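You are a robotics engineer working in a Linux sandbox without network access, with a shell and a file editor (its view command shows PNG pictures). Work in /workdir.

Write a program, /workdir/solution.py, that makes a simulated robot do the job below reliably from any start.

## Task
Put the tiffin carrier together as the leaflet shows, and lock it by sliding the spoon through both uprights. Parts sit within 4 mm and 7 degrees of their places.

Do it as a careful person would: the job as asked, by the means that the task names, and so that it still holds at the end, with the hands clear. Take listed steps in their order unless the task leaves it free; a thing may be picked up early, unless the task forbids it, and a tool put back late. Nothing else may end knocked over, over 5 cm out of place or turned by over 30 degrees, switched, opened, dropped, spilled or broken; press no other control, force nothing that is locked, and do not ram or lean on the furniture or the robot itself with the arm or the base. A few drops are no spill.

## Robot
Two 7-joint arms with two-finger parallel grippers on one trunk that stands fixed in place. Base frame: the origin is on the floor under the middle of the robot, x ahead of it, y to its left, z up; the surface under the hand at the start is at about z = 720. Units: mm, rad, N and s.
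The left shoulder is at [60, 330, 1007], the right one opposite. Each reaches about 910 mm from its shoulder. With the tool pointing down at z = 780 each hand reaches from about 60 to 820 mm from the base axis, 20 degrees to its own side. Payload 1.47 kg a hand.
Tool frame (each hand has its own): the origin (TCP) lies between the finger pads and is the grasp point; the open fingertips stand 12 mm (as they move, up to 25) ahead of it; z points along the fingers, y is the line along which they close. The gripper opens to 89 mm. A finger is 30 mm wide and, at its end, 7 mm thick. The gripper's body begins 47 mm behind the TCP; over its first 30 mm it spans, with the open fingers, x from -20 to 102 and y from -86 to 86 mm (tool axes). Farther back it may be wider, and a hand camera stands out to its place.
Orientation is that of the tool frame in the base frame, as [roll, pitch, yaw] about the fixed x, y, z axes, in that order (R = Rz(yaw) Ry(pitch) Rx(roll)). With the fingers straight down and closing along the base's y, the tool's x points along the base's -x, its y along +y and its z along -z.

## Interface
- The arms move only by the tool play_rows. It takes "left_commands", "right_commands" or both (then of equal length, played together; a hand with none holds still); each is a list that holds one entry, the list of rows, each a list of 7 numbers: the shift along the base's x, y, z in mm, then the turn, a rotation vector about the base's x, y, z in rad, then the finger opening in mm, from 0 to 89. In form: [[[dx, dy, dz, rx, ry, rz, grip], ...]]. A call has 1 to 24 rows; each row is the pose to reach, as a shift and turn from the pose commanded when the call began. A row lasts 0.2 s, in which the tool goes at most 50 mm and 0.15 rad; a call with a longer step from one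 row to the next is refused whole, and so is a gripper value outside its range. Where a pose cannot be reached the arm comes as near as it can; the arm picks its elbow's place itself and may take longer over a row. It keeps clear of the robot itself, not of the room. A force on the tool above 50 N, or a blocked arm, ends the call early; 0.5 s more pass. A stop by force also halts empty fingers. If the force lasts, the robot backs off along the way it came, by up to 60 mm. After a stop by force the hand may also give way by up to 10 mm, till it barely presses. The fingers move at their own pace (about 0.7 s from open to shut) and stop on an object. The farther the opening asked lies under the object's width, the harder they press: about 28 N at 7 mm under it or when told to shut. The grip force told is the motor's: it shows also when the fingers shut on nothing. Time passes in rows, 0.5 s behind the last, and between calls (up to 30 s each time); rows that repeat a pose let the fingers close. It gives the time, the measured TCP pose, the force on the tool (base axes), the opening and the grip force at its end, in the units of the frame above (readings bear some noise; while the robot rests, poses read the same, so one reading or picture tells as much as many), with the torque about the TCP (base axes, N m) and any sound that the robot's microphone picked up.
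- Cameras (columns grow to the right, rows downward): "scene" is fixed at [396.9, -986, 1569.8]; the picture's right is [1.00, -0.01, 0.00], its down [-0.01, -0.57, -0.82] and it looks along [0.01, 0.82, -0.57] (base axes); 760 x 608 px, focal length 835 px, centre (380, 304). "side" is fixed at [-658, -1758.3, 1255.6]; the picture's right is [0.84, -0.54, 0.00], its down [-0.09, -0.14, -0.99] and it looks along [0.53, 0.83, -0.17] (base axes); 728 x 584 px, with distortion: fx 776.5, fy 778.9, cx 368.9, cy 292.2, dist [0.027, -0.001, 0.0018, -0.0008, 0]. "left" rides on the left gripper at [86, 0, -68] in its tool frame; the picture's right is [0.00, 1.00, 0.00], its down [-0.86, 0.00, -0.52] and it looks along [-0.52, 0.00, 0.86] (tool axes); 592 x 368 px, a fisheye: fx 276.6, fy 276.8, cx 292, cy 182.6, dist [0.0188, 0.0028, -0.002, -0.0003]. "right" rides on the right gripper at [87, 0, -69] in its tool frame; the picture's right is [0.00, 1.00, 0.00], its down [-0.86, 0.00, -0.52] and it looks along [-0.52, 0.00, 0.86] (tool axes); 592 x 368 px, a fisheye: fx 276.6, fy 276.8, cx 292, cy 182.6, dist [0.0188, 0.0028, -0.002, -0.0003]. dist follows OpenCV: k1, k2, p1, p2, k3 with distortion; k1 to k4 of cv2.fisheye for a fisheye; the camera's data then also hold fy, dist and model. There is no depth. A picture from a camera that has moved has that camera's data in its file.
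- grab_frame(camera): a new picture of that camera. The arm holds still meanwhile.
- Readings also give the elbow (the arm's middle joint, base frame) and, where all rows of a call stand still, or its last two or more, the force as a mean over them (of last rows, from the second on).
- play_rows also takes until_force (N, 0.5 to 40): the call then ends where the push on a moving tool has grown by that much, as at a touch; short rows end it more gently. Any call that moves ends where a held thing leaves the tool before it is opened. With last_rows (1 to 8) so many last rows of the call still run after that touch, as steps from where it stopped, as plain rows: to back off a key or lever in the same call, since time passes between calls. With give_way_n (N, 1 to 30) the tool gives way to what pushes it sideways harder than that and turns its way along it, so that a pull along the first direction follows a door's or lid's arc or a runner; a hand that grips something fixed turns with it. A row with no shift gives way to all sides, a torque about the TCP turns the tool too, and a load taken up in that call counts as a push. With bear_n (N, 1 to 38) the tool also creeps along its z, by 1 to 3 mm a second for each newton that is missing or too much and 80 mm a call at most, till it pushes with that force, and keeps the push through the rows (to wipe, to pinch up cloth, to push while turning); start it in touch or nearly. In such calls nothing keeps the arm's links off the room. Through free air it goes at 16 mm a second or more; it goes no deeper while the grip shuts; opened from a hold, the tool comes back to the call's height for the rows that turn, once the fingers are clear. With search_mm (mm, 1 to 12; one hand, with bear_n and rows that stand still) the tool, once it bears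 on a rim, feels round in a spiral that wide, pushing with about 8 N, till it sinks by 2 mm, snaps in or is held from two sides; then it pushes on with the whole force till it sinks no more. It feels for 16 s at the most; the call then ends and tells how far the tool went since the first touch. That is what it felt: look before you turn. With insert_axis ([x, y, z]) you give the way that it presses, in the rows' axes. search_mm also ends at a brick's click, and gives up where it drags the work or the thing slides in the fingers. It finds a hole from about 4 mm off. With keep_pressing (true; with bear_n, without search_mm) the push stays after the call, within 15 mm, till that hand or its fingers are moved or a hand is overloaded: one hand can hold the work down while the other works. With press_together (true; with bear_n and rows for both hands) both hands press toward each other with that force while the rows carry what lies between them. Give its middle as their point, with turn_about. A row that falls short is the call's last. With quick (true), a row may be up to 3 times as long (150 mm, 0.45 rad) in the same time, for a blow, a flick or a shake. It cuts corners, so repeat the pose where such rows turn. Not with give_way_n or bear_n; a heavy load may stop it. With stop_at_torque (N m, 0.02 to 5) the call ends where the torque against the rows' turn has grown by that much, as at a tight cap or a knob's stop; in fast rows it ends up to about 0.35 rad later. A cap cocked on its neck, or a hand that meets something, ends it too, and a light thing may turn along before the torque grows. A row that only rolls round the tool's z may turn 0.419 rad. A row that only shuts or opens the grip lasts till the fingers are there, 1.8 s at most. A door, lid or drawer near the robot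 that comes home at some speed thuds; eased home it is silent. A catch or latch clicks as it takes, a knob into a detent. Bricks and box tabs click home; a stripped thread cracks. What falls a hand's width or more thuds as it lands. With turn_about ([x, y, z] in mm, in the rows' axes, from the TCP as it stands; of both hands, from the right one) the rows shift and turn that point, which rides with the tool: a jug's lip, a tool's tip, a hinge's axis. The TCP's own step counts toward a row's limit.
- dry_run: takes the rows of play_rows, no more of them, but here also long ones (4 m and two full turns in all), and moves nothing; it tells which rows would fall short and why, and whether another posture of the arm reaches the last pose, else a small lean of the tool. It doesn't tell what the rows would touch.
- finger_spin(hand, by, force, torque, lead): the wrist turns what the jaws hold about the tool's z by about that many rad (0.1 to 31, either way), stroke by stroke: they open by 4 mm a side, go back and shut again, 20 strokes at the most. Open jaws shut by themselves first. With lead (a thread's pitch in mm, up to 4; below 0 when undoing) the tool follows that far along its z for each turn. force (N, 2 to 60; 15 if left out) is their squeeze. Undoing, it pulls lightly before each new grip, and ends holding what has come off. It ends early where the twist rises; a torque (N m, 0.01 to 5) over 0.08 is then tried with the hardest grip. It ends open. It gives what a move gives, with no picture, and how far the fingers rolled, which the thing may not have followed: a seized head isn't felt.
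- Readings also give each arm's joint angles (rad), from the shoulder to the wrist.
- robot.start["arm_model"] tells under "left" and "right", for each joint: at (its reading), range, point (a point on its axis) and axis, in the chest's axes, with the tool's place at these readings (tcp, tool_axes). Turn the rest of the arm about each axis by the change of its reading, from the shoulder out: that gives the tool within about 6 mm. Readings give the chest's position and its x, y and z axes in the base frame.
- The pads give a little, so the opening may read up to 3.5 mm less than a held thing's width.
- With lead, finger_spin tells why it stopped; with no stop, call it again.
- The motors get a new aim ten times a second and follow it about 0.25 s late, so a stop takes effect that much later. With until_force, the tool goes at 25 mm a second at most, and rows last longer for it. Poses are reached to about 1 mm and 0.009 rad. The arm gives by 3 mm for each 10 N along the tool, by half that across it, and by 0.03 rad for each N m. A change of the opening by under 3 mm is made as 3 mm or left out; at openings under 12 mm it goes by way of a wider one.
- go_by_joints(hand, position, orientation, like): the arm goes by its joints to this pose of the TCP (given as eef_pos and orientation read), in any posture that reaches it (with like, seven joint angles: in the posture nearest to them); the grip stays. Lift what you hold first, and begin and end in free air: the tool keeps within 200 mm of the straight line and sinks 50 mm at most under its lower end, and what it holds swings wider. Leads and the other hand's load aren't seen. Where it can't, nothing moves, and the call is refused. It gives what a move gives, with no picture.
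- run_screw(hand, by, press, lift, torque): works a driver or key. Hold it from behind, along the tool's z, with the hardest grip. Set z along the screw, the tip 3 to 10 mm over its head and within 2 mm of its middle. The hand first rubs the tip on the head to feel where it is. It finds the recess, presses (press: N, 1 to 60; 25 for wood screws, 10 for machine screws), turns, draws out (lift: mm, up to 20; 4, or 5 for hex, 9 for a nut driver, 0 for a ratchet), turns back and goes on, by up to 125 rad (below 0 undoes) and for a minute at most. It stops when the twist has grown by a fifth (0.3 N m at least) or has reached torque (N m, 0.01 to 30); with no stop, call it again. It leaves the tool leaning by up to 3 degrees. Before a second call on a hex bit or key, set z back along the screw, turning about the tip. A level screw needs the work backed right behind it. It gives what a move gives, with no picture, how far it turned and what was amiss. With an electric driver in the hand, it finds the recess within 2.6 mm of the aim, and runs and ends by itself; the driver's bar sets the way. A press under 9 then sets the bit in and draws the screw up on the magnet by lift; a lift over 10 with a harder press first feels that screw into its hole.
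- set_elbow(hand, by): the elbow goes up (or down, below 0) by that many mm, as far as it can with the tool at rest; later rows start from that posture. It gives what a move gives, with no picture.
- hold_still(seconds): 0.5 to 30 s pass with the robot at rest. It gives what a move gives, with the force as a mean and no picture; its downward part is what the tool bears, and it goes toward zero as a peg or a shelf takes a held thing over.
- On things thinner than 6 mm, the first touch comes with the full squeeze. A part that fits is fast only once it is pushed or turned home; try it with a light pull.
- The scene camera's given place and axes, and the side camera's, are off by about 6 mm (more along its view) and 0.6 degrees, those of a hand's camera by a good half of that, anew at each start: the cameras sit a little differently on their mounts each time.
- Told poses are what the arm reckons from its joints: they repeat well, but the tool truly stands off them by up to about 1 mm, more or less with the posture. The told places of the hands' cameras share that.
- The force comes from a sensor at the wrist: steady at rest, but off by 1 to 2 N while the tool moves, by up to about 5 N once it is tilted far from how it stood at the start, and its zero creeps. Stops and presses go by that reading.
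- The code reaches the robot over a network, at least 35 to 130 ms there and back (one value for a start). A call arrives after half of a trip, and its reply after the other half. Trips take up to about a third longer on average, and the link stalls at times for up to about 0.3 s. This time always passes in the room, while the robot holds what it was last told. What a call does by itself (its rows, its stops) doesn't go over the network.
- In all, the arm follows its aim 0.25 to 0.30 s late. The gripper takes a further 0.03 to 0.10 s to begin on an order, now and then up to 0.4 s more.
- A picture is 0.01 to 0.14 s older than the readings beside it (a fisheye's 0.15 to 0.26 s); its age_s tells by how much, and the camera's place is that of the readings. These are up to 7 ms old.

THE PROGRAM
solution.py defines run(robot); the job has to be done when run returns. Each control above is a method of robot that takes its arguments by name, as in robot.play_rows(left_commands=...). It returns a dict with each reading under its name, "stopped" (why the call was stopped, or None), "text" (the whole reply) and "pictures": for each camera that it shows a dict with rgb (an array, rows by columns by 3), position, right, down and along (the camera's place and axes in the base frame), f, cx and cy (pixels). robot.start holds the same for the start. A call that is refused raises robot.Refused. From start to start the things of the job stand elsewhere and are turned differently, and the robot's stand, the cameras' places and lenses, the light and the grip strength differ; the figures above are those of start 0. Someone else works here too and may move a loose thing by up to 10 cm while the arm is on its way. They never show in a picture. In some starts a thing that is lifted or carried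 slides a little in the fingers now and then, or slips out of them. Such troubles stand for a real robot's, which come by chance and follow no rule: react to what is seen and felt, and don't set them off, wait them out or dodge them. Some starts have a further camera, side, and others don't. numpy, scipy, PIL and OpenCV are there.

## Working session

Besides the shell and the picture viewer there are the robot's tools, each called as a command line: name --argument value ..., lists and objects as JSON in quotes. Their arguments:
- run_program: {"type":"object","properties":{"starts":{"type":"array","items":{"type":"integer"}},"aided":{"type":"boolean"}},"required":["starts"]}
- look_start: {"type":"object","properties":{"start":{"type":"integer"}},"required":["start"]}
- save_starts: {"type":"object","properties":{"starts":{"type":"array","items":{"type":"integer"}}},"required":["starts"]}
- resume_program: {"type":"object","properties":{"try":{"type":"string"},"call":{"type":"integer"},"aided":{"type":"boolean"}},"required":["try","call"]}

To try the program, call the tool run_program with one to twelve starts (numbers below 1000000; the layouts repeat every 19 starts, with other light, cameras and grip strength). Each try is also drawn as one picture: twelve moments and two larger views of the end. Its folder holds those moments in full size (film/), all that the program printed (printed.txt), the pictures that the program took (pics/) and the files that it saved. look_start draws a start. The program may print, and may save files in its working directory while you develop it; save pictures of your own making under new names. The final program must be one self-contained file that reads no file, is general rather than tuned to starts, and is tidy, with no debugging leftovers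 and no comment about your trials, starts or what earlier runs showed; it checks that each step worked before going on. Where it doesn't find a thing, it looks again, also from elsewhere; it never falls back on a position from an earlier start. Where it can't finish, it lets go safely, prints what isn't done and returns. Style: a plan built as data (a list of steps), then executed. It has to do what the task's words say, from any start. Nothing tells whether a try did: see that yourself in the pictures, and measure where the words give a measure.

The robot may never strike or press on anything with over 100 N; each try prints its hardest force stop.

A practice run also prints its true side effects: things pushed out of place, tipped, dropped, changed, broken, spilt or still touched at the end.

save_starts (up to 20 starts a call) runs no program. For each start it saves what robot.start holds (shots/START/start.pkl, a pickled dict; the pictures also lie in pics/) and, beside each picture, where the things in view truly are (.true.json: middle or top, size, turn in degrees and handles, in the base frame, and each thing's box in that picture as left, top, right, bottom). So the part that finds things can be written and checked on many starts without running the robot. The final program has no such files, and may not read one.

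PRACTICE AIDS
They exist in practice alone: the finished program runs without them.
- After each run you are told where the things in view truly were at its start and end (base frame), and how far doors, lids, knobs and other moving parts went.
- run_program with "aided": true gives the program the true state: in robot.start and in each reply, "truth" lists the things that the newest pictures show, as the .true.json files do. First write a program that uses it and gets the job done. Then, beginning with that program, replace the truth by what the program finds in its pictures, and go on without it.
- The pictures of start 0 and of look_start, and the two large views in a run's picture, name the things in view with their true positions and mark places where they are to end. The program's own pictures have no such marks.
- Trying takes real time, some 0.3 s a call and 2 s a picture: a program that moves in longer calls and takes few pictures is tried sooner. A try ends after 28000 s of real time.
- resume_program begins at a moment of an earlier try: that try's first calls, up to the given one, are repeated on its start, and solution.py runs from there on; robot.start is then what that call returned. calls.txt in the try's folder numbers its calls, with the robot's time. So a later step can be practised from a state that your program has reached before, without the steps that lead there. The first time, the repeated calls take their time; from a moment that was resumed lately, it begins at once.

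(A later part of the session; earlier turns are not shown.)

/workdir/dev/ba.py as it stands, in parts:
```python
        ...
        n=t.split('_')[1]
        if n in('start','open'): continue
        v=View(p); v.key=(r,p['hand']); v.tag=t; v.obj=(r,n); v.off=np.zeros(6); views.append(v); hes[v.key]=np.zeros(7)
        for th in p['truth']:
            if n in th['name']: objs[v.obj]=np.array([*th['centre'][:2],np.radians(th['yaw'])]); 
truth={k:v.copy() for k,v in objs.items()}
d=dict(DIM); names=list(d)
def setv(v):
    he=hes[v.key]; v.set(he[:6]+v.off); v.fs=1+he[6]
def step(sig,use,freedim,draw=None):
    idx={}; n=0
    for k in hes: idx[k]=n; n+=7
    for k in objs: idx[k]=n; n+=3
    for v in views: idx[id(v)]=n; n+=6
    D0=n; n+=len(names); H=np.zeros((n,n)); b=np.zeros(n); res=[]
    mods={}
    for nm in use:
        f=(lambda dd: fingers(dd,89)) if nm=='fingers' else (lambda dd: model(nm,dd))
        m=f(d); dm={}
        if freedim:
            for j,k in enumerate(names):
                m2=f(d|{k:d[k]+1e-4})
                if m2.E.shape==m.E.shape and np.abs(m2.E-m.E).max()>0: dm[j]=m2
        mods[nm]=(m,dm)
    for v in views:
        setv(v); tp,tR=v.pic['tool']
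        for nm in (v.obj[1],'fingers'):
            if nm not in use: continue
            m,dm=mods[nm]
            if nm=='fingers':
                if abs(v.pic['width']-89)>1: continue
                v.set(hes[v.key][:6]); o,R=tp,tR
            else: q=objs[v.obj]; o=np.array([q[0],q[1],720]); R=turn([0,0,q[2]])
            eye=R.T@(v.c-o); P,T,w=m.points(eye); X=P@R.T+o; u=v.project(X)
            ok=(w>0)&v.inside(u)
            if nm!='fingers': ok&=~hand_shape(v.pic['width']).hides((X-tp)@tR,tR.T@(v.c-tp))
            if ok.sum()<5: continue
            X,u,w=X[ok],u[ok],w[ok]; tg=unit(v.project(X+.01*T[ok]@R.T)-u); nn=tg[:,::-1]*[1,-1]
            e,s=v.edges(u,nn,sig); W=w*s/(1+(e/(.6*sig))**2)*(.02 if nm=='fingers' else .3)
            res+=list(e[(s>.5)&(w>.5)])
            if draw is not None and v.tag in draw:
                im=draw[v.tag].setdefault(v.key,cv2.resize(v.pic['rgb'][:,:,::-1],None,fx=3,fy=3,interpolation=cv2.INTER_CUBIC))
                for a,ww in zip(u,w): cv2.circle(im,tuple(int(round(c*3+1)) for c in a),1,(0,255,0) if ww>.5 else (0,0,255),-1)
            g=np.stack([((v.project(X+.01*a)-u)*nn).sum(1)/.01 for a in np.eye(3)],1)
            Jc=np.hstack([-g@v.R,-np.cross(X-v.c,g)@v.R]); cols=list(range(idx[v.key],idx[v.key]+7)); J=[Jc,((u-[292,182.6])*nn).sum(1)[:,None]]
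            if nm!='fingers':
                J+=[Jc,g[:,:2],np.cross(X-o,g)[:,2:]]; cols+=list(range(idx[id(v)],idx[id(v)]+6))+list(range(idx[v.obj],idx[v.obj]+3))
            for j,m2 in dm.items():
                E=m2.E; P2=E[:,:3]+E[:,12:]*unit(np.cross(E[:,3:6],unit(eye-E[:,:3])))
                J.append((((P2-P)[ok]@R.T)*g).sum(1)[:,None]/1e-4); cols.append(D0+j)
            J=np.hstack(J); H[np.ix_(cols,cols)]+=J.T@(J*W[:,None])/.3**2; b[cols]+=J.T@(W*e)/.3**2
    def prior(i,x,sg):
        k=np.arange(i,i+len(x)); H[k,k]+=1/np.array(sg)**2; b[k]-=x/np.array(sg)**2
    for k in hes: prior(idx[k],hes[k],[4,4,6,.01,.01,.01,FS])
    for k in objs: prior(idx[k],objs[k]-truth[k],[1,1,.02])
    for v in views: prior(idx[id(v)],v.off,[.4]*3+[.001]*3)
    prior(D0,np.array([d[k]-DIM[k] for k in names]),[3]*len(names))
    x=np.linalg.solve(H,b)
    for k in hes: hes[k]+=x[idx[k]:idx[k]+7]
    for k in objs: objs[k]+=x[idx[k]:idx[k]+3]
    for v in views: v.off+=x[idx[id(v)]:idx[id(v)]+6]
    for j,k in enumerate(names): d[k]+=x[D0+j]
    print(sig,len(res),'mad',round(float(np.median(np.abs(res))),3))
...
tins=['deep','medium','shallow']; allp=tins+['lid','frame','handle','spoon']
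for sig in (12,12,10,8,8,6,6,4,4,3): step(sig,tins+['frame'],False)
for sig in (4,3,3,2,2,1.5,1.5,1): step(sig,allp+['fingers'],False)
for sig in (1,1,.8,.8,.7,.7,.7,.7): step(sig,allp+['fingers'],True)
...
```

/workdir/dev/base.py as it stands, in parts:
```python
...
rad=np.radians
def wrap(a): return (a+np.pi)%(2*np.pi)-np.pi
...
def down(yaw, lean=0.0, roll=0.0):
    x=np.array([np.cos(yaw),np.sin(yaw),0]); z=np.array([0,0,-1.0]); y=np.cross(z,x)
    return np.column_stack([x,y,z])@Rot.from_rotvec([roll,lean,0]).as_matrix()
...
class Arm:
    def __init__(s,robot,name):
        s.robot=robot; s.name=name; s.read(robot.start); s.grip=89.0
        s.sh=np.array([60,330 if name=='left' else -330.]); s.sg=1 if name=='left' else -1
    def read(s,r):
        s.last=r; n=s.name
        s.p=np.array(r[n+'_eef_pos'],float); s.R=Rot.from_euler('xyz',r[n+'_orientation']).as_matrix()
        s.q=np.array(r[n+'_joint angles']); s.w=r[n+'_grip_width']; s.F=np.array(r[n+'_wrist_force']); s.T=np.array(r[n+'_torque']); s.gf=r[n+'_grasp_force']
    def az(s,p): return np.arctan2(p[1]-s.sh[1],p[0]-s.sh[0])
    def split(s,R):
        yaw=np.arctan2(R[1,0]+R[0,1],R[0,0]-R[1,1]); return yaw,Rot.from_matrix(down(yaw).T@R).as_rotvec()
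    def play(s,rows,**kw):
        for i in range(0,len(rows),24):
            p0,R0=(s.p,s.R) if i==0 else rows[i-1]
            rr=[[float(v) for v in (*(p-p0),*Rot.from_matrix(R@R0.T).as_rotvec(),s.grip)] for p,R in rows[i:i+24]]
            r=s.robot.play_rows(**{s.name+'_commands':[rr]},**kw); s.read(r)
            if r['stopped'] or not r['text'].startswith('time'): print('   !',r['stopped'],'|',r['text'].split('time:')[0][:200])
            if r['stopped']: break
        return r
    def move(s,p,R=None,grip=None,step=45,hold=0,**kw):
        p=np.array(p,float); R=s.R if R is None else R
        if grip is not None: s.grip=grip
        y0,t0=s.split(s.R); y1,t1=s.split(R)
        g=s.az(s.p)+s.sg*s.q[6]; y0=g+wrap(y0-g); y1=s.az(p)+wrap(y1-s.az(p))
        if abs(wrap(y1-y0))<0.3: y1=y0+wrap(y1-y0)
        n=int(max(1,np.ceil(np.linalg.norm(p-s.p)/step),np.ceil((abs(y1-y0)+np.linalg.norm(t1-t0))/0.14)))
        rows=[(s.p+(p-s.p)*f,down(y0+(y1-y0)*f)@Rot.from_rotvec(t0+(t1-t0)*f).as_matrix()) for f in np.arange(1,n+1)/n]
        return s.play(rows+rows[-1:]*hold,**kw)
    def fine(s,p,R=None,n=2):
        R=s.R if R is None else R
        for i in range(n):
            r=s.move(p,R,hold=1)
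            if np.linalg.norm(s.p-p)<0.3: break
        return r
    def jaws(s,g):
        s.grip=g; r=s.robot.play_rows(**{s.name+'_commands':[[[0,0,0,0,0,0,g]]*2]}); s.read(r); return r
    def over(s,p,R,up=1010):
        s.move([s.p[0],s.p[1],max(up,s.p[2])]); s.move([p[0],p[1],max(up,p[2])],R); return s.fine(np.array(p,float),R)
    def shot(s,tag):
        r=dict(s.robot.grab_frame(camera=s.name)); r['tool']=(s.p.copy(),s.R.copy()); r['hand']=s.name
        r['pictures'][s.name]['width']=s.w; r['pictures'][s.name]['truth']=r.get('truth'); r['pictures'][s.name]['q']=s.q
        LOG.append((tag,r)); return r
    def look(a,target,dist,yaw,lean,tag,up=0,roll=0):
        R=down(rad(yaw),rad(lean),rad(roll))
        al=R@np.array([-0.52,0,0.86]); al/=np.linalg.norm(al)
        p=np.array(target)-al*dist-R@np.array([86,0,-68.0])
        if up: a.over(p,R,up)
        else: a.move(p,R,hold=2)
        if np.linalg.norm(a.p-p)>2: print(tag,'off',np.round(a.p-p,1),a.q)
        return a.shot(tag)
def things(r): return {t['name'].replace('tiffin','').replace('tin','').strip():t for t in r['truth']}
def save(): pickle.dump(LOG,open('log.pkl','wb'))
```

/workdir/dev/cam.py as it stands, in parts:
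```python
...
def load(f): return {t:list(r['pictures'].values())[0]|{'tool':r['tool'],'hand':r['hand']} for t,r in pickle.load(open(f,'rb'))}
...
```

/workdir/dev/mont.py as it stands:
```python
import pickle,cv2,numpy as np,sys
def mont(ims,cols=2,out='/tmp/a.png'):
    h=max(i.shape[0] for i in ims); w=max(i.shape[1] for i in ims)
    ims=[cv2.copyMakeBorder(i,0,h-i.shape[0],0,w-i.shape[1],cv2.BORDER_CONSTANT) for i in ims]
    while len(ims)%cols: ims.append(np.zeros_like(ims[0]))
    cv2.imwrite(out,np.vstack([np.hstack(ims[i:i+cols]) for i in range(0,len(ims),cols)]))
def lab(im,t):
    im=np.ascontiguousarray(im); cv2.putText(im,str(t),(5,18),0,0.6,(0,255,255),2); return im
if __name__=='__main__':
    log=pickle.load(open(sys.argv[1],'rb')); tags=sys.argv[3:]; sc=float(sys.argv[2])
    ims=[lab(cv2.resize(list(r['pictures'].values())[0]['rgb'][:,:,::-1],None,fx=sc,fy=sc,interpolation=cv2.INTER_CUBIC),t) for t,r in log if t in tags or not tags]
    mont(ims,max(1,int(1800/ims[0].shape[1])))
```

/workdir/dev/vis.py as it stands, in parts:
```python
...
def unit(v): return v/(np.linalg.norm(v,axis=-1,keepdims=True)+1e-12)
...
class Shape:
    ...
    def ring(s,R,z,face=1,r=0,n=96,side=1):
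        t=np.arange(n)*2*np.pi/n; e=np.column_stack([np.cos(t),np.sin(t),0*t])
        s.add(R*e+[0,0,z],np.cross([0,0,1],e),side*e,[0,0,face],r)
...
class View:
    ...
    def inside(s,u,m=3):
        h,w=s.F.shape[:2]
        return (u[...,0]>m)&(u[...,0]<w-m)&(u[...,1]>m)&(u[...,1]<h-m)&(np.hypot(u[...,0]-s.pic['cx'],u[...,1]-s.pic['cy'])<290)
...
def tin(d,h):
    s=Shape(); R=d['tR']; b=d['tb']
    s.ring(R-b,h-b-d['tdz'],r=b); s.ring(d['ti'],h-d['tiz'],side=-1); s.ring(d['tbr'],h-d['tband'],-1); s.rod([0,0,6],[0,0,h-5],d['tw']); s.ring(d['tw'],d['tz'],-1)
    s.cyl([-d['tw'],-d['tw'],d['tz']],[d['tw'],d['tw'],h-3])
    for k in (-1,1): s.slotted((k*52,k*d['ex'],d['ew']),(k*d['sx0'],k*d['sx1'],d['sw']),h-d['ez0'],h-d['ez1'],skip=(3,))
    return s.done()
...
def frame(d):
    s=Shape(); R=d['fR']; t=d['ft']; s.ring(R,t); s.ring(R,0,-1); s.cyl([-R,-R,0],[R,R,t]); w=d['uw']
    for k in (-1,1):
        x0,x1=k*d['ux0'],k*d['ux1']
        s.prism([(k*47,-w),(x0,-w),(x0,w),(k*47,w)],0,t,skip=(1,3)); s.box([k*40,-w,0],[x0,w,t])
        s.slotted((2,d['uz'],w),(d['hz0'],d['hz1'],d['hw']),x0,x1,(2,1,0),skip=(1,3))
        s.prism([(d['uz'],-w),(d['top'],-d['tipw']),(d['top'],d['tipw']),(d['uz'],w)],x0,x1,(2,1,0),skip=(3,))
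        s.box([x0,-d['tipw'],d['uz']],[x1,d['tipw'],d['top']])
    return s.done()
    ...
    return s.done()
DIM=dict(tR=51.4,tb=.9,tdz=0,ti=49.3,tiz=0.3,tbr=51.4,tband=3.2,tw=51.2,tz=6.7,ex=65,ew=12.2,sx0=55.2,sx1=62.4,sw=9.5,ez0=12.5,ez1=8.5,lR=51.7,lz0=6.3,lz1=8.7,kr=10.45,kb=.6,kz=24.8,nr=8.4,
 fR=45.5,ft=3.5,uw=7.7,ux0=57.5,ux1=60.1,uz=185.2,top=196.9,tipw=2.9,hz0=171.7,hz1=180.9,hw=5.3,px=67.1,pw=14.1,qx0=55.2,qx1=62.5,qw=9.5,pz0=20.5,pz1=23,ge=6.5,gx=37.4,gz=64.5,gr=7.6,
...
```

View /tmp/b.png

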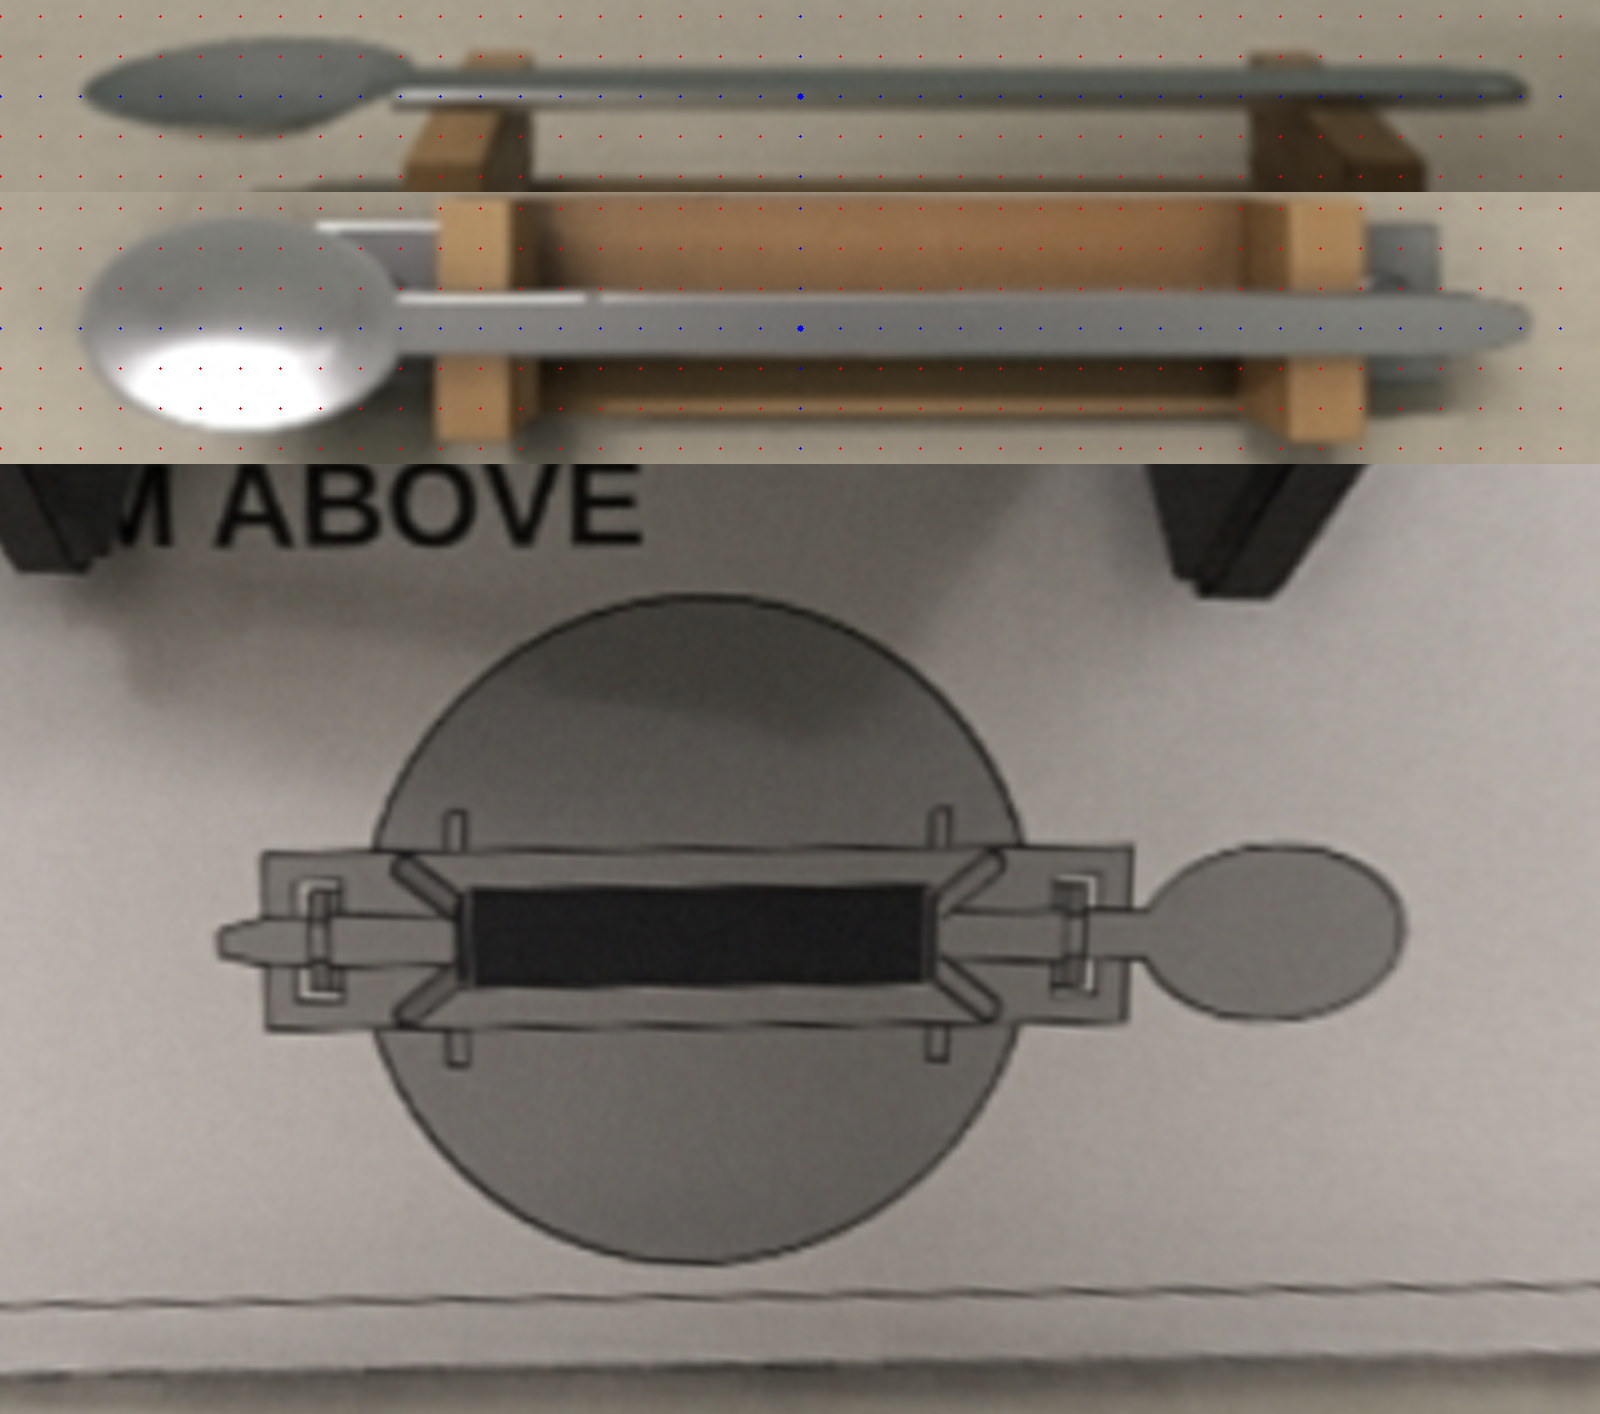

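```bash
cd /workdir
python3 - <<'EOF'
s=open('dev/ba.py').read()
s=s.replace("if n in('start','open'): continue","if n in('open',): continue")
s=s.replace("            if n in th['name']: objs[v.obj]=np.array([*th['centre'][:2],np.radians(th['yaw'])]); ","""            for m in ('deep','medium','shallow','lid','frame','handle','spoon'):
                if m in th['name']: objs[(r,m)]=np.array([*th['centre'][:2],np.radians(th['yaw'])])""")
s=s.replace("for nm in (v.obj[1],'fingers'):","for nm in use:\n            v.obj=(v.obj[0],nm); setv(v)")
s=s.replace("ok=(w>0)&v.inside(u)","ok=(w>0)&v.inside(u)&(np.linalg.norm(X-v.c,axis=1)<480)&(unit(v.c-X)[:,2]>(.5 if nm!='fingers' else -2))")
s=s.replace("W=w*s/(1+(e/(.6*sig))**2)*(.02 if nm=='fingers' else .3)","W=w*s/(1+(e/(.6*sig))**2)*(.01 if nm=='fingers' else .05)*np.minimum(1,200/np.linalg.norm(X-v.c,axis=1))")
s=s.replace("prior(idx[k],objs[k]-truth[k],[1,1,.02])","prior(idx[k],objs[k]-truth[k],[.4,.4,.006])")
s=s.replace("[.4]*3+[.001]*3","[.3]*3+[.0007]*3")
s=s.replace("for sig in (12,12,10,8,8,6,6,4,4,3): step(sig,tins+['frame'],False)","hes.update(pickle.load(open('/workdir/dev/ba.pkl','rb'))[1])")
s=s.replace("for sig in (4,3,3,2,2,1.5,1.5,1):","for sig in (2,1.5,1.5,1):")
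open('dev/ba.py','w').write(s)
s=open('dev/vis.py').read()
s=s.replace("s.ring(R-b,h-b-d['tdz'],r=b); s.ring(d['ti'],h-d['tiz'],side=-1)","s.ring(R,h-d['tdz']); s.ring(d['ti'],h-d['tiz'],side=-1)").replace("s.ring(R,0,-1)","s.ring(R,d['f0'],-1)").replace("tdz=0,","tdz=1,f0=0,").replace("ez0=12.5,ez1=8.5","ez0=14.5,ez1=9.5")
open('dev/vis.py','w').write(s)
EOF
time python3 dev/ba.py 005_start0 005_start12 | tail -22
```

```text
0.7 62049 mad 0.258
0.7 61418 mad 0.258
('005_start0', 'left') [ -2.8051  -2.2748 -12.0934  -0.0036   0.0007   0.0004  -0.    ]
('005_start0', 'right') [ 1.2812 -1.052  -3.3193  0.0017  0.0016  0.0015 -0.    ]
('005_start12', 'left') [ 4.5378 -0.9463 -0.2325 -0.0004  0.0009 -0.0037 -0.    ]
('005_start12', 'right') [ 0.9243  0.7429  3.8888 -0.0067 -0.0054 -0.0009 -0.    ]
('005_start0', 'frame') [-0.07 -0.05 -0.08]
('005_start0', 'deep') [0.42 0.58 0.16]
('005_start0', 'medium') [-0.38 -0.35 -0.22]
('005_start0', 'shallow') [ 0.4   0.86 -0.34]
('005_start0', 'lid') [-0.41 -0.32 -0.  ]
('005_start0', 'handle') [-0.86  0.09 -0.15]
('005_start0', 'spoon') [-0.03 -0.11 -0.  ]
('005_start12', 'frame') [ 0.14  0.07 -0.14]
('005_start12', 'deep') [-0.65  0.35  0.28]
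('005_start12', 'medium') [-0.05 -0.33  0.02]
('005_start12', 'shallow') [-0.09 -0.3   0.03]
('005_start12', 'lid') [ 0.71  0.33 -0.  ]
('005_start12', 'handle') [0.54 0.46 0.03]
('005_start12', 'spoon') [-0.06  0.14  0.12]
off rms [0.2782 0.2414 0.166  0.0004 0.0004 0.0002]
{'tR': 51.86, 'tb': 0.9, 'tdz': 0.11, 'f0': -0.52, 'ti': 49.85, 'tiz': -0.1, 'tbr': 51.59, 'tband': 3.55, 'tw': 51.89, 'tz': 6.79, 'ex': 65.96, 'ew': 12.4, 'sx0': 55.92, 'sx1': 63.17, 'sw': 9.68, 'ez0': 15.72, 'ez1': 9.26, 'lR': 52.57, 'lz0': 7.81, 'lz1': 8.61, 'kr': 10.53, 'kb': 0.04, 'kz': 24.95, 'nr': 8.48, 'fR': 45.91, 'ft': 3.38, 'uw': 7.85, 'ux0': 58.18, 'ux1': 60.92, 'uz': 185.85, 'top': 197.85, 'tipw': 2.93, 'hz0': 172.32, 'hz1': 181.67, 'hw': 5.33, 'px': 67.91, 'pw': 14.23, 'qx0': 55.94, 'qx1': 63.33, 'qw': 9.61, 'pz0': 20.64, 'pz1': 22.46, 'ge': 6.29, 'gx': 37.7, 'gz': 65.1, 'gr': 7.63, 'aw': 3.9, 'az': 25.75, 'ah': 0.7, 'ax0': -94.23, 'ax1': -85.97, 'at': 2.53, 'bx': 71.74, 'ba': 20.97, 'bw': 14.08, 'bz': 26.68, 'bb': -0.01, 'fg': 0.99, 'fo': 6.75, 'fz': 12.23, 'fx0': -16.58, 'fx1': 14.82, 'fz1': 10.68}
real	0m50.528s
user	0m49.980s
sys	0m0.736s
```

```bash
cd /workdir
python3 - <<'EOF'
s=open('dev/base.py').read()
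s=s.replace("s.read(robot.start); s.grip=89.0","s.read(robot.start); s.grip=89.0; s.cp,s.cR=s.p,s.R")
s=s.replace("p0,R0=(s.p,s.R) if i==0 else rows[i-1]","p0,R0=s.cp,s.cR")
s=s.replace("            if r['stopped'] or not r['text'].startswith('time'): print('   !',r['stopped'],'|',r['text'].split('time:')[0][:200])\n            if r['stopped']: break",
"""            s.cp,s.cR=rows[i:i+24][-1]
            extra=[l for l in r['text'].split('\\n') if not l.startswith(('time','left_','right_','chest','left joints','right joints'))]
            if r['stopped'] or extra: print('   !',r['stopped'],'|',extra,np.round(s.p-s.cp,1))
            if r['stopped'] or np.linalg.norm(s.p-s.cp)>4: s.cp,s.cR=s.p,s.R; break""")
s=s.replace("R=s.R if R is None else R\n        if grip","R=s.cR if R is None else R\n        if grip").replace("s.split(s.R)","s.split(s.cR)").replace("np.linalg.norm(p-s.p)/step","np.linalg.norm(p-s.cp)/step").replace("(s.p+(p-s.p)*f,","(s.cp+(p-s.cp)*f,")
s=s.replace("s.move([s.p[0],s.p[1],max(up,s.p[2])]); s.move([p[0],p[1],max(up,p[2])],R); return s.fine(np.array(p,float),R)","s.move([s.cp[0],s.cp[1],max(up,s.cp[2])]); s.move([p[0],p[1],max(up,p[2])],R); return s.move(np.array(p,float),R,hold=1)")
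open('dev/base.py','w').write(s)
EOF
cat > dev/phys.py <<'EOF'

Z=np.array([0,0,1.])
def ev(a): return np.array([np.cos(a),np.sin(a),0])
def run(robot):
    L=Arm(robot,'left'); Rr=Arm(robot,'right'); T=things(robot.start)
    def st(a,tag):
        r=a.move(a.cp,hold=2); r=a.shot(tag); T.update(things(r)); t=T[tag.split('_')[0]]; f=T['frame']
        print(tag,'p',a.p,'w',a.w,a.gf,'F',a.F,a.T,'|',t['centre'],t['yaw'],t['tilt'],'|',f['centre'],f['yaw'],f['tilt'])
    def best(a,p,yaws): return min(yaws,key=lambda y:abs(abs(wrap(y-a.az(p)))-1.5))
    def park(a): a.move([a.cp[0],a.cp[1],1030]); a.move([380,a.sg*380,1050],down(a.sg*-2.2))
    Rr.move([380,-380,1080],down(rad(120)))
    for a,n,h,base in ((L,'deep',62,3),(Rr,'medium',52,59),(L,'shallow',42,105)):
        c=np.array([*T[n]['centre'][:2],720.]); y=rad(T[n]['yaw']); yaw=best(a,c,[y,y+np.pi]); R=down(yaw)
        side=-np.sign(R[:2,1]@(c[:2]-a.sh)); p=c+side*51*R[:,1]+Z*(h-1)
        a.grip=34; a.over(p+Z*50,R); st(a,n+'_above'); a.move(p,step=20); st(a,n+'_down'); a.jaws(0); st(a,n+'_closed')
        a.move(p+Z*30,step=15); st(a,n+'_lift')
        f=np.array([*T['frame']['centre'][:2],720.]); y=rad(T['frame']['yaw']); yaw=min([y,y+np.pi],key=lambda y:np.linalg.norm((f+side*51*down(y)[:,1])[:2]-a.sh)+500*(abs(wrap(y-a.az(f)))>2.7)); R=down(yaw)
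        p=f+side*51*R[:,1]+Z*(h-1)
        a.over(p+Z*210,R,1010); st(a,n+'_hover')
        a.move(p+Z*(198+15.5-h+4),step=8); st(a,n+'_tips')
        a.move(p+Z*(base+10),step=5,until_force=5); st(a,n+'_low')
        a.move(p+Z*(base-3),step=1,until_force=3); st(a,n+'_touch')
        a.jaws(24); st(a,n+'_open'); a.move([*a.cp[:2],970],step=25); st(a,n+'_out'); park(a)
    a=Rr
    for n,zg,base,op in (('lid',35,141,45),('handle',75,149.6,45)):
        c=np.array([*T[n]['centre'][:2],720.]); y=rad(T[n]['yaw']); yaw=best(a,c,[y,y+np.pi]); R=down(yaw); p=c+Z*zg
        a.grip=op; a.over(p+Z*50,R); st(a,n+'_above'); a.move(p,step=20); st(a,n+'_down'); a.jaws(0); st(a,n+'_closed')
        a.move(p+Z*30,step=15); st(a,n+'_lift')
        f=np.array([*T['frame']['centre'][:2],720.]); y=rad(T['frame']['yaw']); R=down(best(a,f,[y,y+np.pi])); p=f+Z*zg
        a.over(p+Z*210,R,1010); st(a,n+'_hover')
        a.move(p+Z*182,step=8); st(a,n+'_tips')
        a.move(p+Z*(base+10),step=5,until_force=5); st(a,n+'_low')
        a.move(p+Z*(base-3),step=1,until_force=3); st(a,n+'_touch')
        a.jaws(op); st(a,n+'_open'); a.move([*a.cp[:2],1010],step=25); st(a,n+'_out')
    park(a)
    a=L; n='spoon'; c=np.array([*T[n]['centre'][:2],720.]); y=rad(T[n]['yaw']); R=down(y); p=c+71.7*ev(y)+Z*(26+14)
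    a.grip=50; a.over(p+Z*50,R); st(a,n+'_above'); a.move(p,step=20); st(a,n+'_down'); a.jaws(0); st(a,n+'_closed')
    a.move(p+Z*30,step=10); st(a,n+'_lift')
    f=np.array([*T['frame']['centre'][:2],720.]); y=rad(T['frame']['yaw']); y=max([y,y+np.pi],key=lambda y:ev(y)[1]); R=down(y)
    p=f+Z*(177+14.4)+ev(y)*(71.7+17.9)
    a.over(p+ev(y)*150,R,1010); st(a,n+'_front')
    Rr.look(f+Z*177+ev(y)*75,210,np.degrees(y)+90,-25,'spoon_watch',up=1020)
    for s in (130,100,50,20,10,0):
        a.move(p+ev(y)*s,step=3,until_force=3); st(a,n+'_in%d'%s); Rr.shot('spoon_w%d'%s)
    a.jaws(45); st(a,n+'_open'); a.move([*a.cp[:2],1010],step=25); st(a,n+'_out'); Rr.shot('spoon_wend')
    save()
EOF
cat dev/base.py dev/phys.py > solution.py
```

```text
(no output)
```

run_program --starts '[0]' --aided true

```text
start 0: the program ran to its end; ended at 289 s after 236 calls; force stops 0; side effects: none; picture: runs/007_start0/film.png
truly, at the start (base frame, mm): tiffin frame middle [448.0, 164.0, 819.0], turned 71.0 degrees; deep tiffin tin middle [358.0, 401.0, 751.0], turned 11.0 degrees; medium tiffin tin middle [348.0, -194.0, 746.0], turned -172.0 degrees; shallow tiffin tin middle [450.0, 563.0, 741.0], turned -113.0 degrees; tiffin lid middle [405.0, -9.0, 733.0], turned -60.0 degrees; tiffin handle middle [607.0, -4.0, 756.0], turned 141.0 degrees; tiffin spoon middle [580.0, 351.0, 744.0], turned -90.0 degrees; leaflet middle [800.0, -87.0, 853.0], turned -87.0 degrees
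truly, at the end (base frame, mm): tiffin frame middle [447.0, 165.0, 819.0], turned 71.0 degrees; deep tiffin tin middle [447.0, 165.0, 755.0], turned -109.0 degrees; medium tiffin tin middle [449.0, 165.0, 806.0], turned -109.0 degrees; shallow tiffin tin middle [447.0, 165.0, 847.0], turned -110.0 degrees; tiffin lid middle [446.0, 164.0, 875.0], turned -109.0 degrees; tiffin handle middle [447.0, 163.0, 907.0], turned -109.0 degrees; tiffin spoon middle [452.0, 180.0, 894.0], turned 70.0 degrees
1.0 0
handle_out p [ 446.9  163.5 1010.3] w 45.2 0.0 F [ 0.1 -0.4  0.1] [0.07 0.03 0.01] | [447.0, 163.0, 907.0] -109.0 0 | [447.0, 164.0, 819.0] 71.0 0
spoon_above p [579.8 278.8 810.1] w 49.9 0.0 F [-0.3  0.4  0. ] [-0.05 -0.04 -0.01] | [580.0, 351.0, 744.0] -90.0 0 | [447.0, 164.0, 819.0] 71.0 0
spoon_down p [579.6 279.  759.8] w 49.9 0.0 F [-0.2  0.4 -0.1] [-0.05 -0.03  0.01] | [580.0, 351.0, 744.0] -90.0 0 | [447.0, 164.0, 819.0] 71.0 0
spoon_closed p [579.6 279.  759.8] w 26.8 28.2 F [-0.2  0.5  0.1] [-0.06 -0.01  0.01] | [580.0, 351.0, 744.0] -90.0 0 | [447.0, 164.0, 819.0] 71.0 0
spoon_lift p [579.4 278.9 789.7] w 26.8 27.9 F [ 0.   0.5 -0.4] [-0.08  0.    0.  ] | [580.0, 351.0, 774.0] -90.0 0 | [447.0, 164.0, 819.0] 71.0 0
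spoon_front p [525.  390.3 911.4] w 26.8 27.9 F [-0.1  0.5 -0.3] [-0.06 -0.03  0.  ] | [501.0, 321.0, 895.0] 70.0 0 | [447.0, 164.0, 819.0] 71.0 0
   ! None | ['right hand out of reach, approached as far as the arm can: row 15 (row 15: the arm would meet the other arm; short by 41.0 mm and 0.052 rad)'] [ -1.7 -40.5   2.1]
   ! None | ['right hand out of reach, approached as far as the arm can: row 1 (row 1: the arm would meet the other arm; short by 26.0 mm and 0.035 rad)'] [ -1.8 -40.8  33.5]
spoon_watch off [ -1.8 -40.8  33.5] [ 0.73   0.719  0.768  1.061 -0.873  1.6   -1.382]
spoon_in130 p [518.4 371.5 910.9] w 26.8 28.2 F [ 0.2  0.2 -0.1] [-0.09 -0.07  0.1 ] | [494.0, 302.0, 895.0] 71.0 0 | [447.0, 165.0, 819.0] 71.0 0
spoon_in100 p [508.7 343.  911.3] w 26.8 27.9 F [-0.1  0.5 -0.1] [-0.07 -0.02  0.01] | [484.0, 274.0, 895.0] 71.0 0 | [447.0, 165.0, 819.0] 71.0 0
spoon_in50 p [492.5 295.7 911.3] w 26.8 27.5 F [ 0.   0.6 -0.2] [-0.08 -0.01  0.01] | [468.0, 227.0, 895.0] 71.0 0 | [447.0, 165.0, 819.0] 71.0 0
spoon_in20 p [482.2 267.  911.1] w 26.8 27.5 F [-0.1  0.5 -0.3] [-0.05 -0.03  0.  ] | [458.0, 198.0, 895.0] 71.0 0 | [447.0, 165.0, 819.0] 71.0 0
spoon_in10 p [479.3 258.2 911. ] w 26.8 27.7 F [-0.1  0.5 -0.2] [-0.06 -0.02  0.02] | [455.0, 189.0, 895.0] 71.0 0 | [447.0, 165.0, 819.0] 71.0 0
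spoon_in0 p [476.6 248.7 910.7] w 26.8 27.5 F [ 0.8  2.9 -0.4] [-0.33  0.07 -0.11] | [452.0, 180.0, 895.0] 70.0 0 | [447.0, 165.0, 819.0] 71.0 0
spoon_open p [476.2 249.1 910.6] w 45.2 0.0 F [ 0.9  2.9 -0.2] [-0.34  0.08 -0.1 ] | [452.0, 180.0, 894.0] 70.0 0 | [447.0, 165.0, 819.0] 71.0 0
spoon_out p [ 477.5  250.6 1005.2] w 43.7 0.0 F [  6.4   5.6 -11.9] [-0.57 -0.39 -0.42] | [452.0, 180.0, 894.0] 70.0 0 | [447.0, 165.0, 819.0] 71.0 0
```

```bash
cd /workdir; head -64 runs/007_start0/printed.txt | cut -c1-190 | grep -v "_above\|_down\|_out"; python3 dev/mont.py runs/007_start0/log.pkl 1 deep_lift deep_hover deep_tips medium_hover shallow_tips shallow_open lid_hover lid_tips handle_hover handle_tips handle_open spoon_lift spoon_front spoon_watch spoon_wend
```

```text
deep_closed p [367.5 351.2 780.9] w 4.7 26.8 F [ 0.1 -0.2 -0.1] [ 0.03 -0.03 -0.01] | [358.0, 400.0, 751.0] 12.0 0 | [448.0, 164.0, 819.0] 71.0 0
deep_lift p [367.1 350.9 810.6] w 4.7 26.8 F [ 0.  -0.1 -1.4] [-0.03  0.   -0.01] | [358.0, 399.0, 781.0] 12.0 0 | [448.0, 164.0, 819.0] 71.0 0
deep_hover p [399.4 180.7 990.9] w 4.7 26.8 F [-0.1  0.1 -1. ] [0.   0.04 0.  ] | [446.0, 164.0, 961.0] -108.0 0 | [448.0, 164.0, 819.0] 71.0 0
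deep_tips p [399.5 181.  936.5] w 4.7 27.0 F [ 0.1  0.1 -0.9] [0.   0.06 0.  ] | [446.0, 165.0, 906.0] -108.0 0 | [448.0, 164.0, 819.0] 71.0 0
deep_low p [399.5 180.9 793.9] w 4.7 26.5 F [-0.4  0.1 -1.3] [-0.01 -0.01  0.  ] | [446.0, 164.0, 764.0] -109.0 0 | [447.0, 165.0, 819.0] 72.0 0
   ! stopped in row 12 (left hand): the force on the tool changed by as much as was asked; the commanded pose now lies on the row's line, as far along as the tool got | ["stopped in row 12 (
deep_touch p [399.7 180.3 785. ] w 4.7 26.8 F [-0.3  0.  -0.2] [-0.07 -0.04  0.  ] | [446.0, 164.0, 755.0] -109.0 0 | [447.0, 165.0, 819.0] 72.0 0
deep_open p [399.7 180.3 785. ] w 23.9 0.1 F [-0.4  0.1  0.1] [-0.01 -0.06  0.  ] | [446.0, 164.0, 755.0] -109.0 0 | [447.0, 165.0, 819.0] 72.0 0
medium_closed p [ 355.  -243.9  771. ] w 4.7 26.2 F [ 0.  -0.3  0.3] [0.04 0.03 0.  ] | [349.0, -195.0, 746.0] -173.0 0 | [447.0, 165.0, 819.0] 72.0 0
medium_lift p [ 355.2 -244.2  800.8] w 4.7 26.6 F [ 0.  -0.4 -1.2] [ 0.   -0.01 -0.01] | [349.0, -195.0, 776.0] -173.0 0 | [447.0, 165.0, 819.0] 72.0 0
medium_hover p [495.2 149.4 981.7] w 4.7 25.9 F [-0.1 -0.3 -0.8] [ 0.04 -0.06  0.02] | [449.0, 165.0, 956.0] -109.0 0 | [447.0, 165.0, 819.0] 72.0 0
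medium_tips p [495.6 149.9 936.8] w 4.7 27.3 F [ 0.  -0.3 -1. ] [ 0.03 -0.04  0.01] | [449.0, 165.0, 911.0] -109.0 0 | [447.0, 165.0, 819.0] 72.0 0
medium_low p [495.7 149.9 840.5] w 4.7 26.9 F [ 0.  -0.3 -0.9] [ 0.02 -0.04  0.01] | [449.0, 166.0, 815.0] -109.0 0 | [448.0, 165.0, 819.0] 71.0 0
   ! stopped in row 12 (right hand): the force on the tool changed by as much as was asked; the commanded pose now lies on the row's line, as far along as the tool got | ["stopped in row 12 
medium_touch p [496.  149.7 831.5] w 4.7 26.4 F [-0.1 -0.4  0.2] [-0.01  0.04  0.01] | [449.0, 165.0, 806.0] -109.0 0 | [448.0, 165.0, 819.0] 71.0 0
medium_open p [494.9 149.6 831.2] w 23.9 0.0 F [ 0.1 -0.2 -0.2] [0.04 0.03 0.01] | [449.0, 165.0, 806.0] -109.0 0 | [448.0, 165.0, 819.0] 71.0 0
shallow_closed p [402.4 582.8 761. ] w 4.7 26.8 F [-0.4  0.2  0. ] [-0.05 -0.02  0.  ] | [449.0, 563.0, 741.0] -114.0 0 | [448.0, 165.0, 819.0] 71.0 0
shallow_lift p [403.1 583.  790.7] w 4.7 26.4 F [-0.2  0.2 -1.2] [-0.02  0.   -0.01] | [449.0, 564.0, 771.0] -114.0 0 | [448.0, 165.0, 819.0] 71.0 0
shallow_hover p [399.8 182.3 971.4] w 4.7 26.8 F [-0.3  0.5 -0.9] [-0.06 -0.02  0.01] | [447.0, 166.0, 952.0] -110.0 0 | [448.0, 165.0, 819.0] 71.0 0
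shallow_tips p [400.2 182.3 936.7] w 4.7 26.8 F [-0.3  0.5 -1.1] [-0.06  0.    0.01] | [447.0, 166.0, 917.0] -110.0 0 | [448.0, 165.0, 819.0] 71.0 0
shallow_low p [400.2 181.9 876. ] w 4.7 26.4 F [-0.1  0.4 -1. ] [-0.04  0.01  0.01] | [447.0, 166.0, 856.0] -110.0 0 | [447.0, 164.0, 819.0] 71.0 0
   ! stopped in row 13 (left hand): the force on the tool changed by as much as was asked; the commanded pose now lies on the row's line, as far along as the tool got | ["stopped in row 13 (
shallow_touch p [400.4 182.2 866.7] w 4.7 26.6 F [-0.7  0.4  0. ] [-0.01 -0.06  0.01] | [447.0, 166.0, 847.0] -110.0 0 | [447.0, 164.0, 819.0] 71.0 0
shallow_open p [400.4 182.2 866.7] w 23.9 0.0 F [-0.3  0.1 -0.1] [-0.01 -0.05  0.01] | [447.0, 166.0, 847.0] -110.0 0 | [447.0, 164.0, 819.0] 71.0 0
lid_closed p [404.   -8.4 754.2] w 21.6 27.5 F [-0.1 -0.4  0. ] [0.05 0.03 0.01] | [405.0, -9.0, 733.0] -60.0 0 | [447.0, 164.0, 819.0] 71.0 0
lid_lift p [403.9  -9.2 784.4] w 21.6 27.6 F [-0.2 -0.3 -0.8] [ 0.05 -0.03  0.02] | [405.0, -10.0, 763.0] -60.0 0 | [447.0, 164.0, 819.0] 71.0 0
lid_hover p [445.9 164.2 964.3] w 21.6 28.0 F [ 0.  -0.3 -0.6] [0.05 0.   0.02] | [446.0, 163.0, 943.0] -109.0 0 | [447.0, 164.0, 819.0] 71.0 0
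lid_tips p [445.7 164.6 936.4] w 21.6 27.5 F [ 0.1 -0.3 -0.6] [0.05 0.01 0.01] | [446.0, 164.0, 915.0] -109.0 0 | [447.0, 164.0, 819.0] 71.0 0
lid_low p [445.6 163.9 905. ] w 21.6 27.8 F [ 0.1 -0.3 -0.6] [0.04 0.01 0.02] | [446.0, 163.0, 884.0] -109.0 0 | [447.0, 164.0, 819.0] 71.0 0
   ! stopped in row 13 (right hand): the force on the tool changed by as much as was asked; the commanded pose now lies on the row's line, as far along as the tool got | ["stopped in row 13 
lid_touch p [446.1 164.5 896.1] w 21.6 27.8 F [-0.1 -0.3  0.1] [0.04 0.01 0.01] | [446.0, 164.0, 875.0] -109.0 0 | [447.0, 164.0, 819.0] 71.0 0
lid_open p [446.1 164.5 896.1] w 45.2 0.0 F [ 0.1 -0.3  0.1] [0.05 0.04 0.01] | [446.0, 164.0, 875.0] -109.0 0 | [447.0, 164.0, 819.0] 71.0 0
handle_closed p [606.7  -4.2 795.4] w 15.6 27.9 F [ 0.2 -0.4  0. ] [0.08 0.01 0.02] | [607.0, -4.0, 757.0] 141.0 0 | [447.0, 164.0, 819.0] 71.0 0
handle_lift p [606.8  -4.4 825.2] w 15.6 28.1 F [ 0.2 -0.5 -0.6] [0.09 0.04 0.02] | [607.0, -4.0, 786.0] 141.0 0 | [447.0, 164.0, 819.0] 71.0 0
handle_hover p [ 447.3  163.9 1005.4] w 15.6 27.9 F [ 0.2 -0.4 -0.6] [0.06 0.04 0.03] | [447.0, 163.0, 966.0] -109.0 0 | [447.0, 164.0, 819.0] 71.0 0
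handle_tips p [447.1 163.3 977.1] w 15.6 28.1 F [ 0.1 -0.5 -0.4] [0.08 0.01 0.03] | [447.0, 163.0, 938.0] -109.0 0 | [447.0, 164.0, 819.0] 71.0 0
handle_low p [446.3 164.  955. ] w 15.6 28.2 F [ 0.  -0.4 -0.6] [0.06 0.   0.02] | [447.0, 163.0, 916.0] -109.0 0 | [447.0, 164.0, 819.0] 71.0 0
   ! stopped in row 12 (right hand): the force on the tool changed by as much as was asked; the commanded pose now lies on the row's line, as far along as the tool got | ["stopped in row 12 
handle_touch p [447.  163.7 946.1] w 15.6 27.3 F [ 0.  -0.3  0.1] [0.06 0.02 0.02] | [447.0, 163.0, 907.0] -109.0 0 | [447.0, 164.0, 819.0] 71.0 0
handle_open p [447.  163.7 946.2] w 45.2 0.1 F [ 0.1 -0.4  0. ] [0.06 0.02 0.02] | [447.0, 163.0, 907.0] -109.0 0 | [447.0, 164.0, 819.0] 71.0 0
spoon_closed p [579.6 279.  759.8] w 26.8 28.2 F [-0.2  0.5  0.1] [-0.06 -0.01  0.01] | [580.0, 351.0, 744.0] -90.0 0 | [447.0, 164.0, 819.0] 71.0 0
spoon_lift p [579.4 278.9 789.7] w 26.8 27.9 F [ 0.   0.5 -0.4] [-0.08  0.    0.  ] | [580.0, 351.0, 774.0] -90.0 0 | [447.0, 164.0, 819.0] 71.0 0
spoon_front p [525.  390.3 911.4] w 26.8 27.9 F [-0.1  0.5 -0.3] [-0.06 -0.03  0.  ] | [501.0, 321.0, 895.0] 70.0 0 | [447.0, 164.0, 819.0] 71.0 0
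   ! None | ['right hand out of reach, approached as far as the arm can: row 15 (row 15: the arm would meet the other arm; short by 41.0 mm and 0.052 rad)'] [ -1.7 -40.5   2.1]
   ! None | ['right hand out of reach, approached as far as the arm can: row 1 (row 1: the arm would meet the other arm; short by 26.0 mm and 0.035 rad)'] [ -1.8 -40.8  33.5]
spoon_watch off [ -1.8 -40.8  33.5] [ 0.73   0.719  0.768  1.061 -0.873  1.6   -1.382]
spoon_in130 p [518.4 371.5 910.9] w 26.8 28.2 F [ 0.2  0.2 -0.1] [-0.09 -0.07  0.1 ] | [494.0, 302.0, 895.0] 71.0 0 | [447.0, 165.0, 819.0] 71.0 0
```

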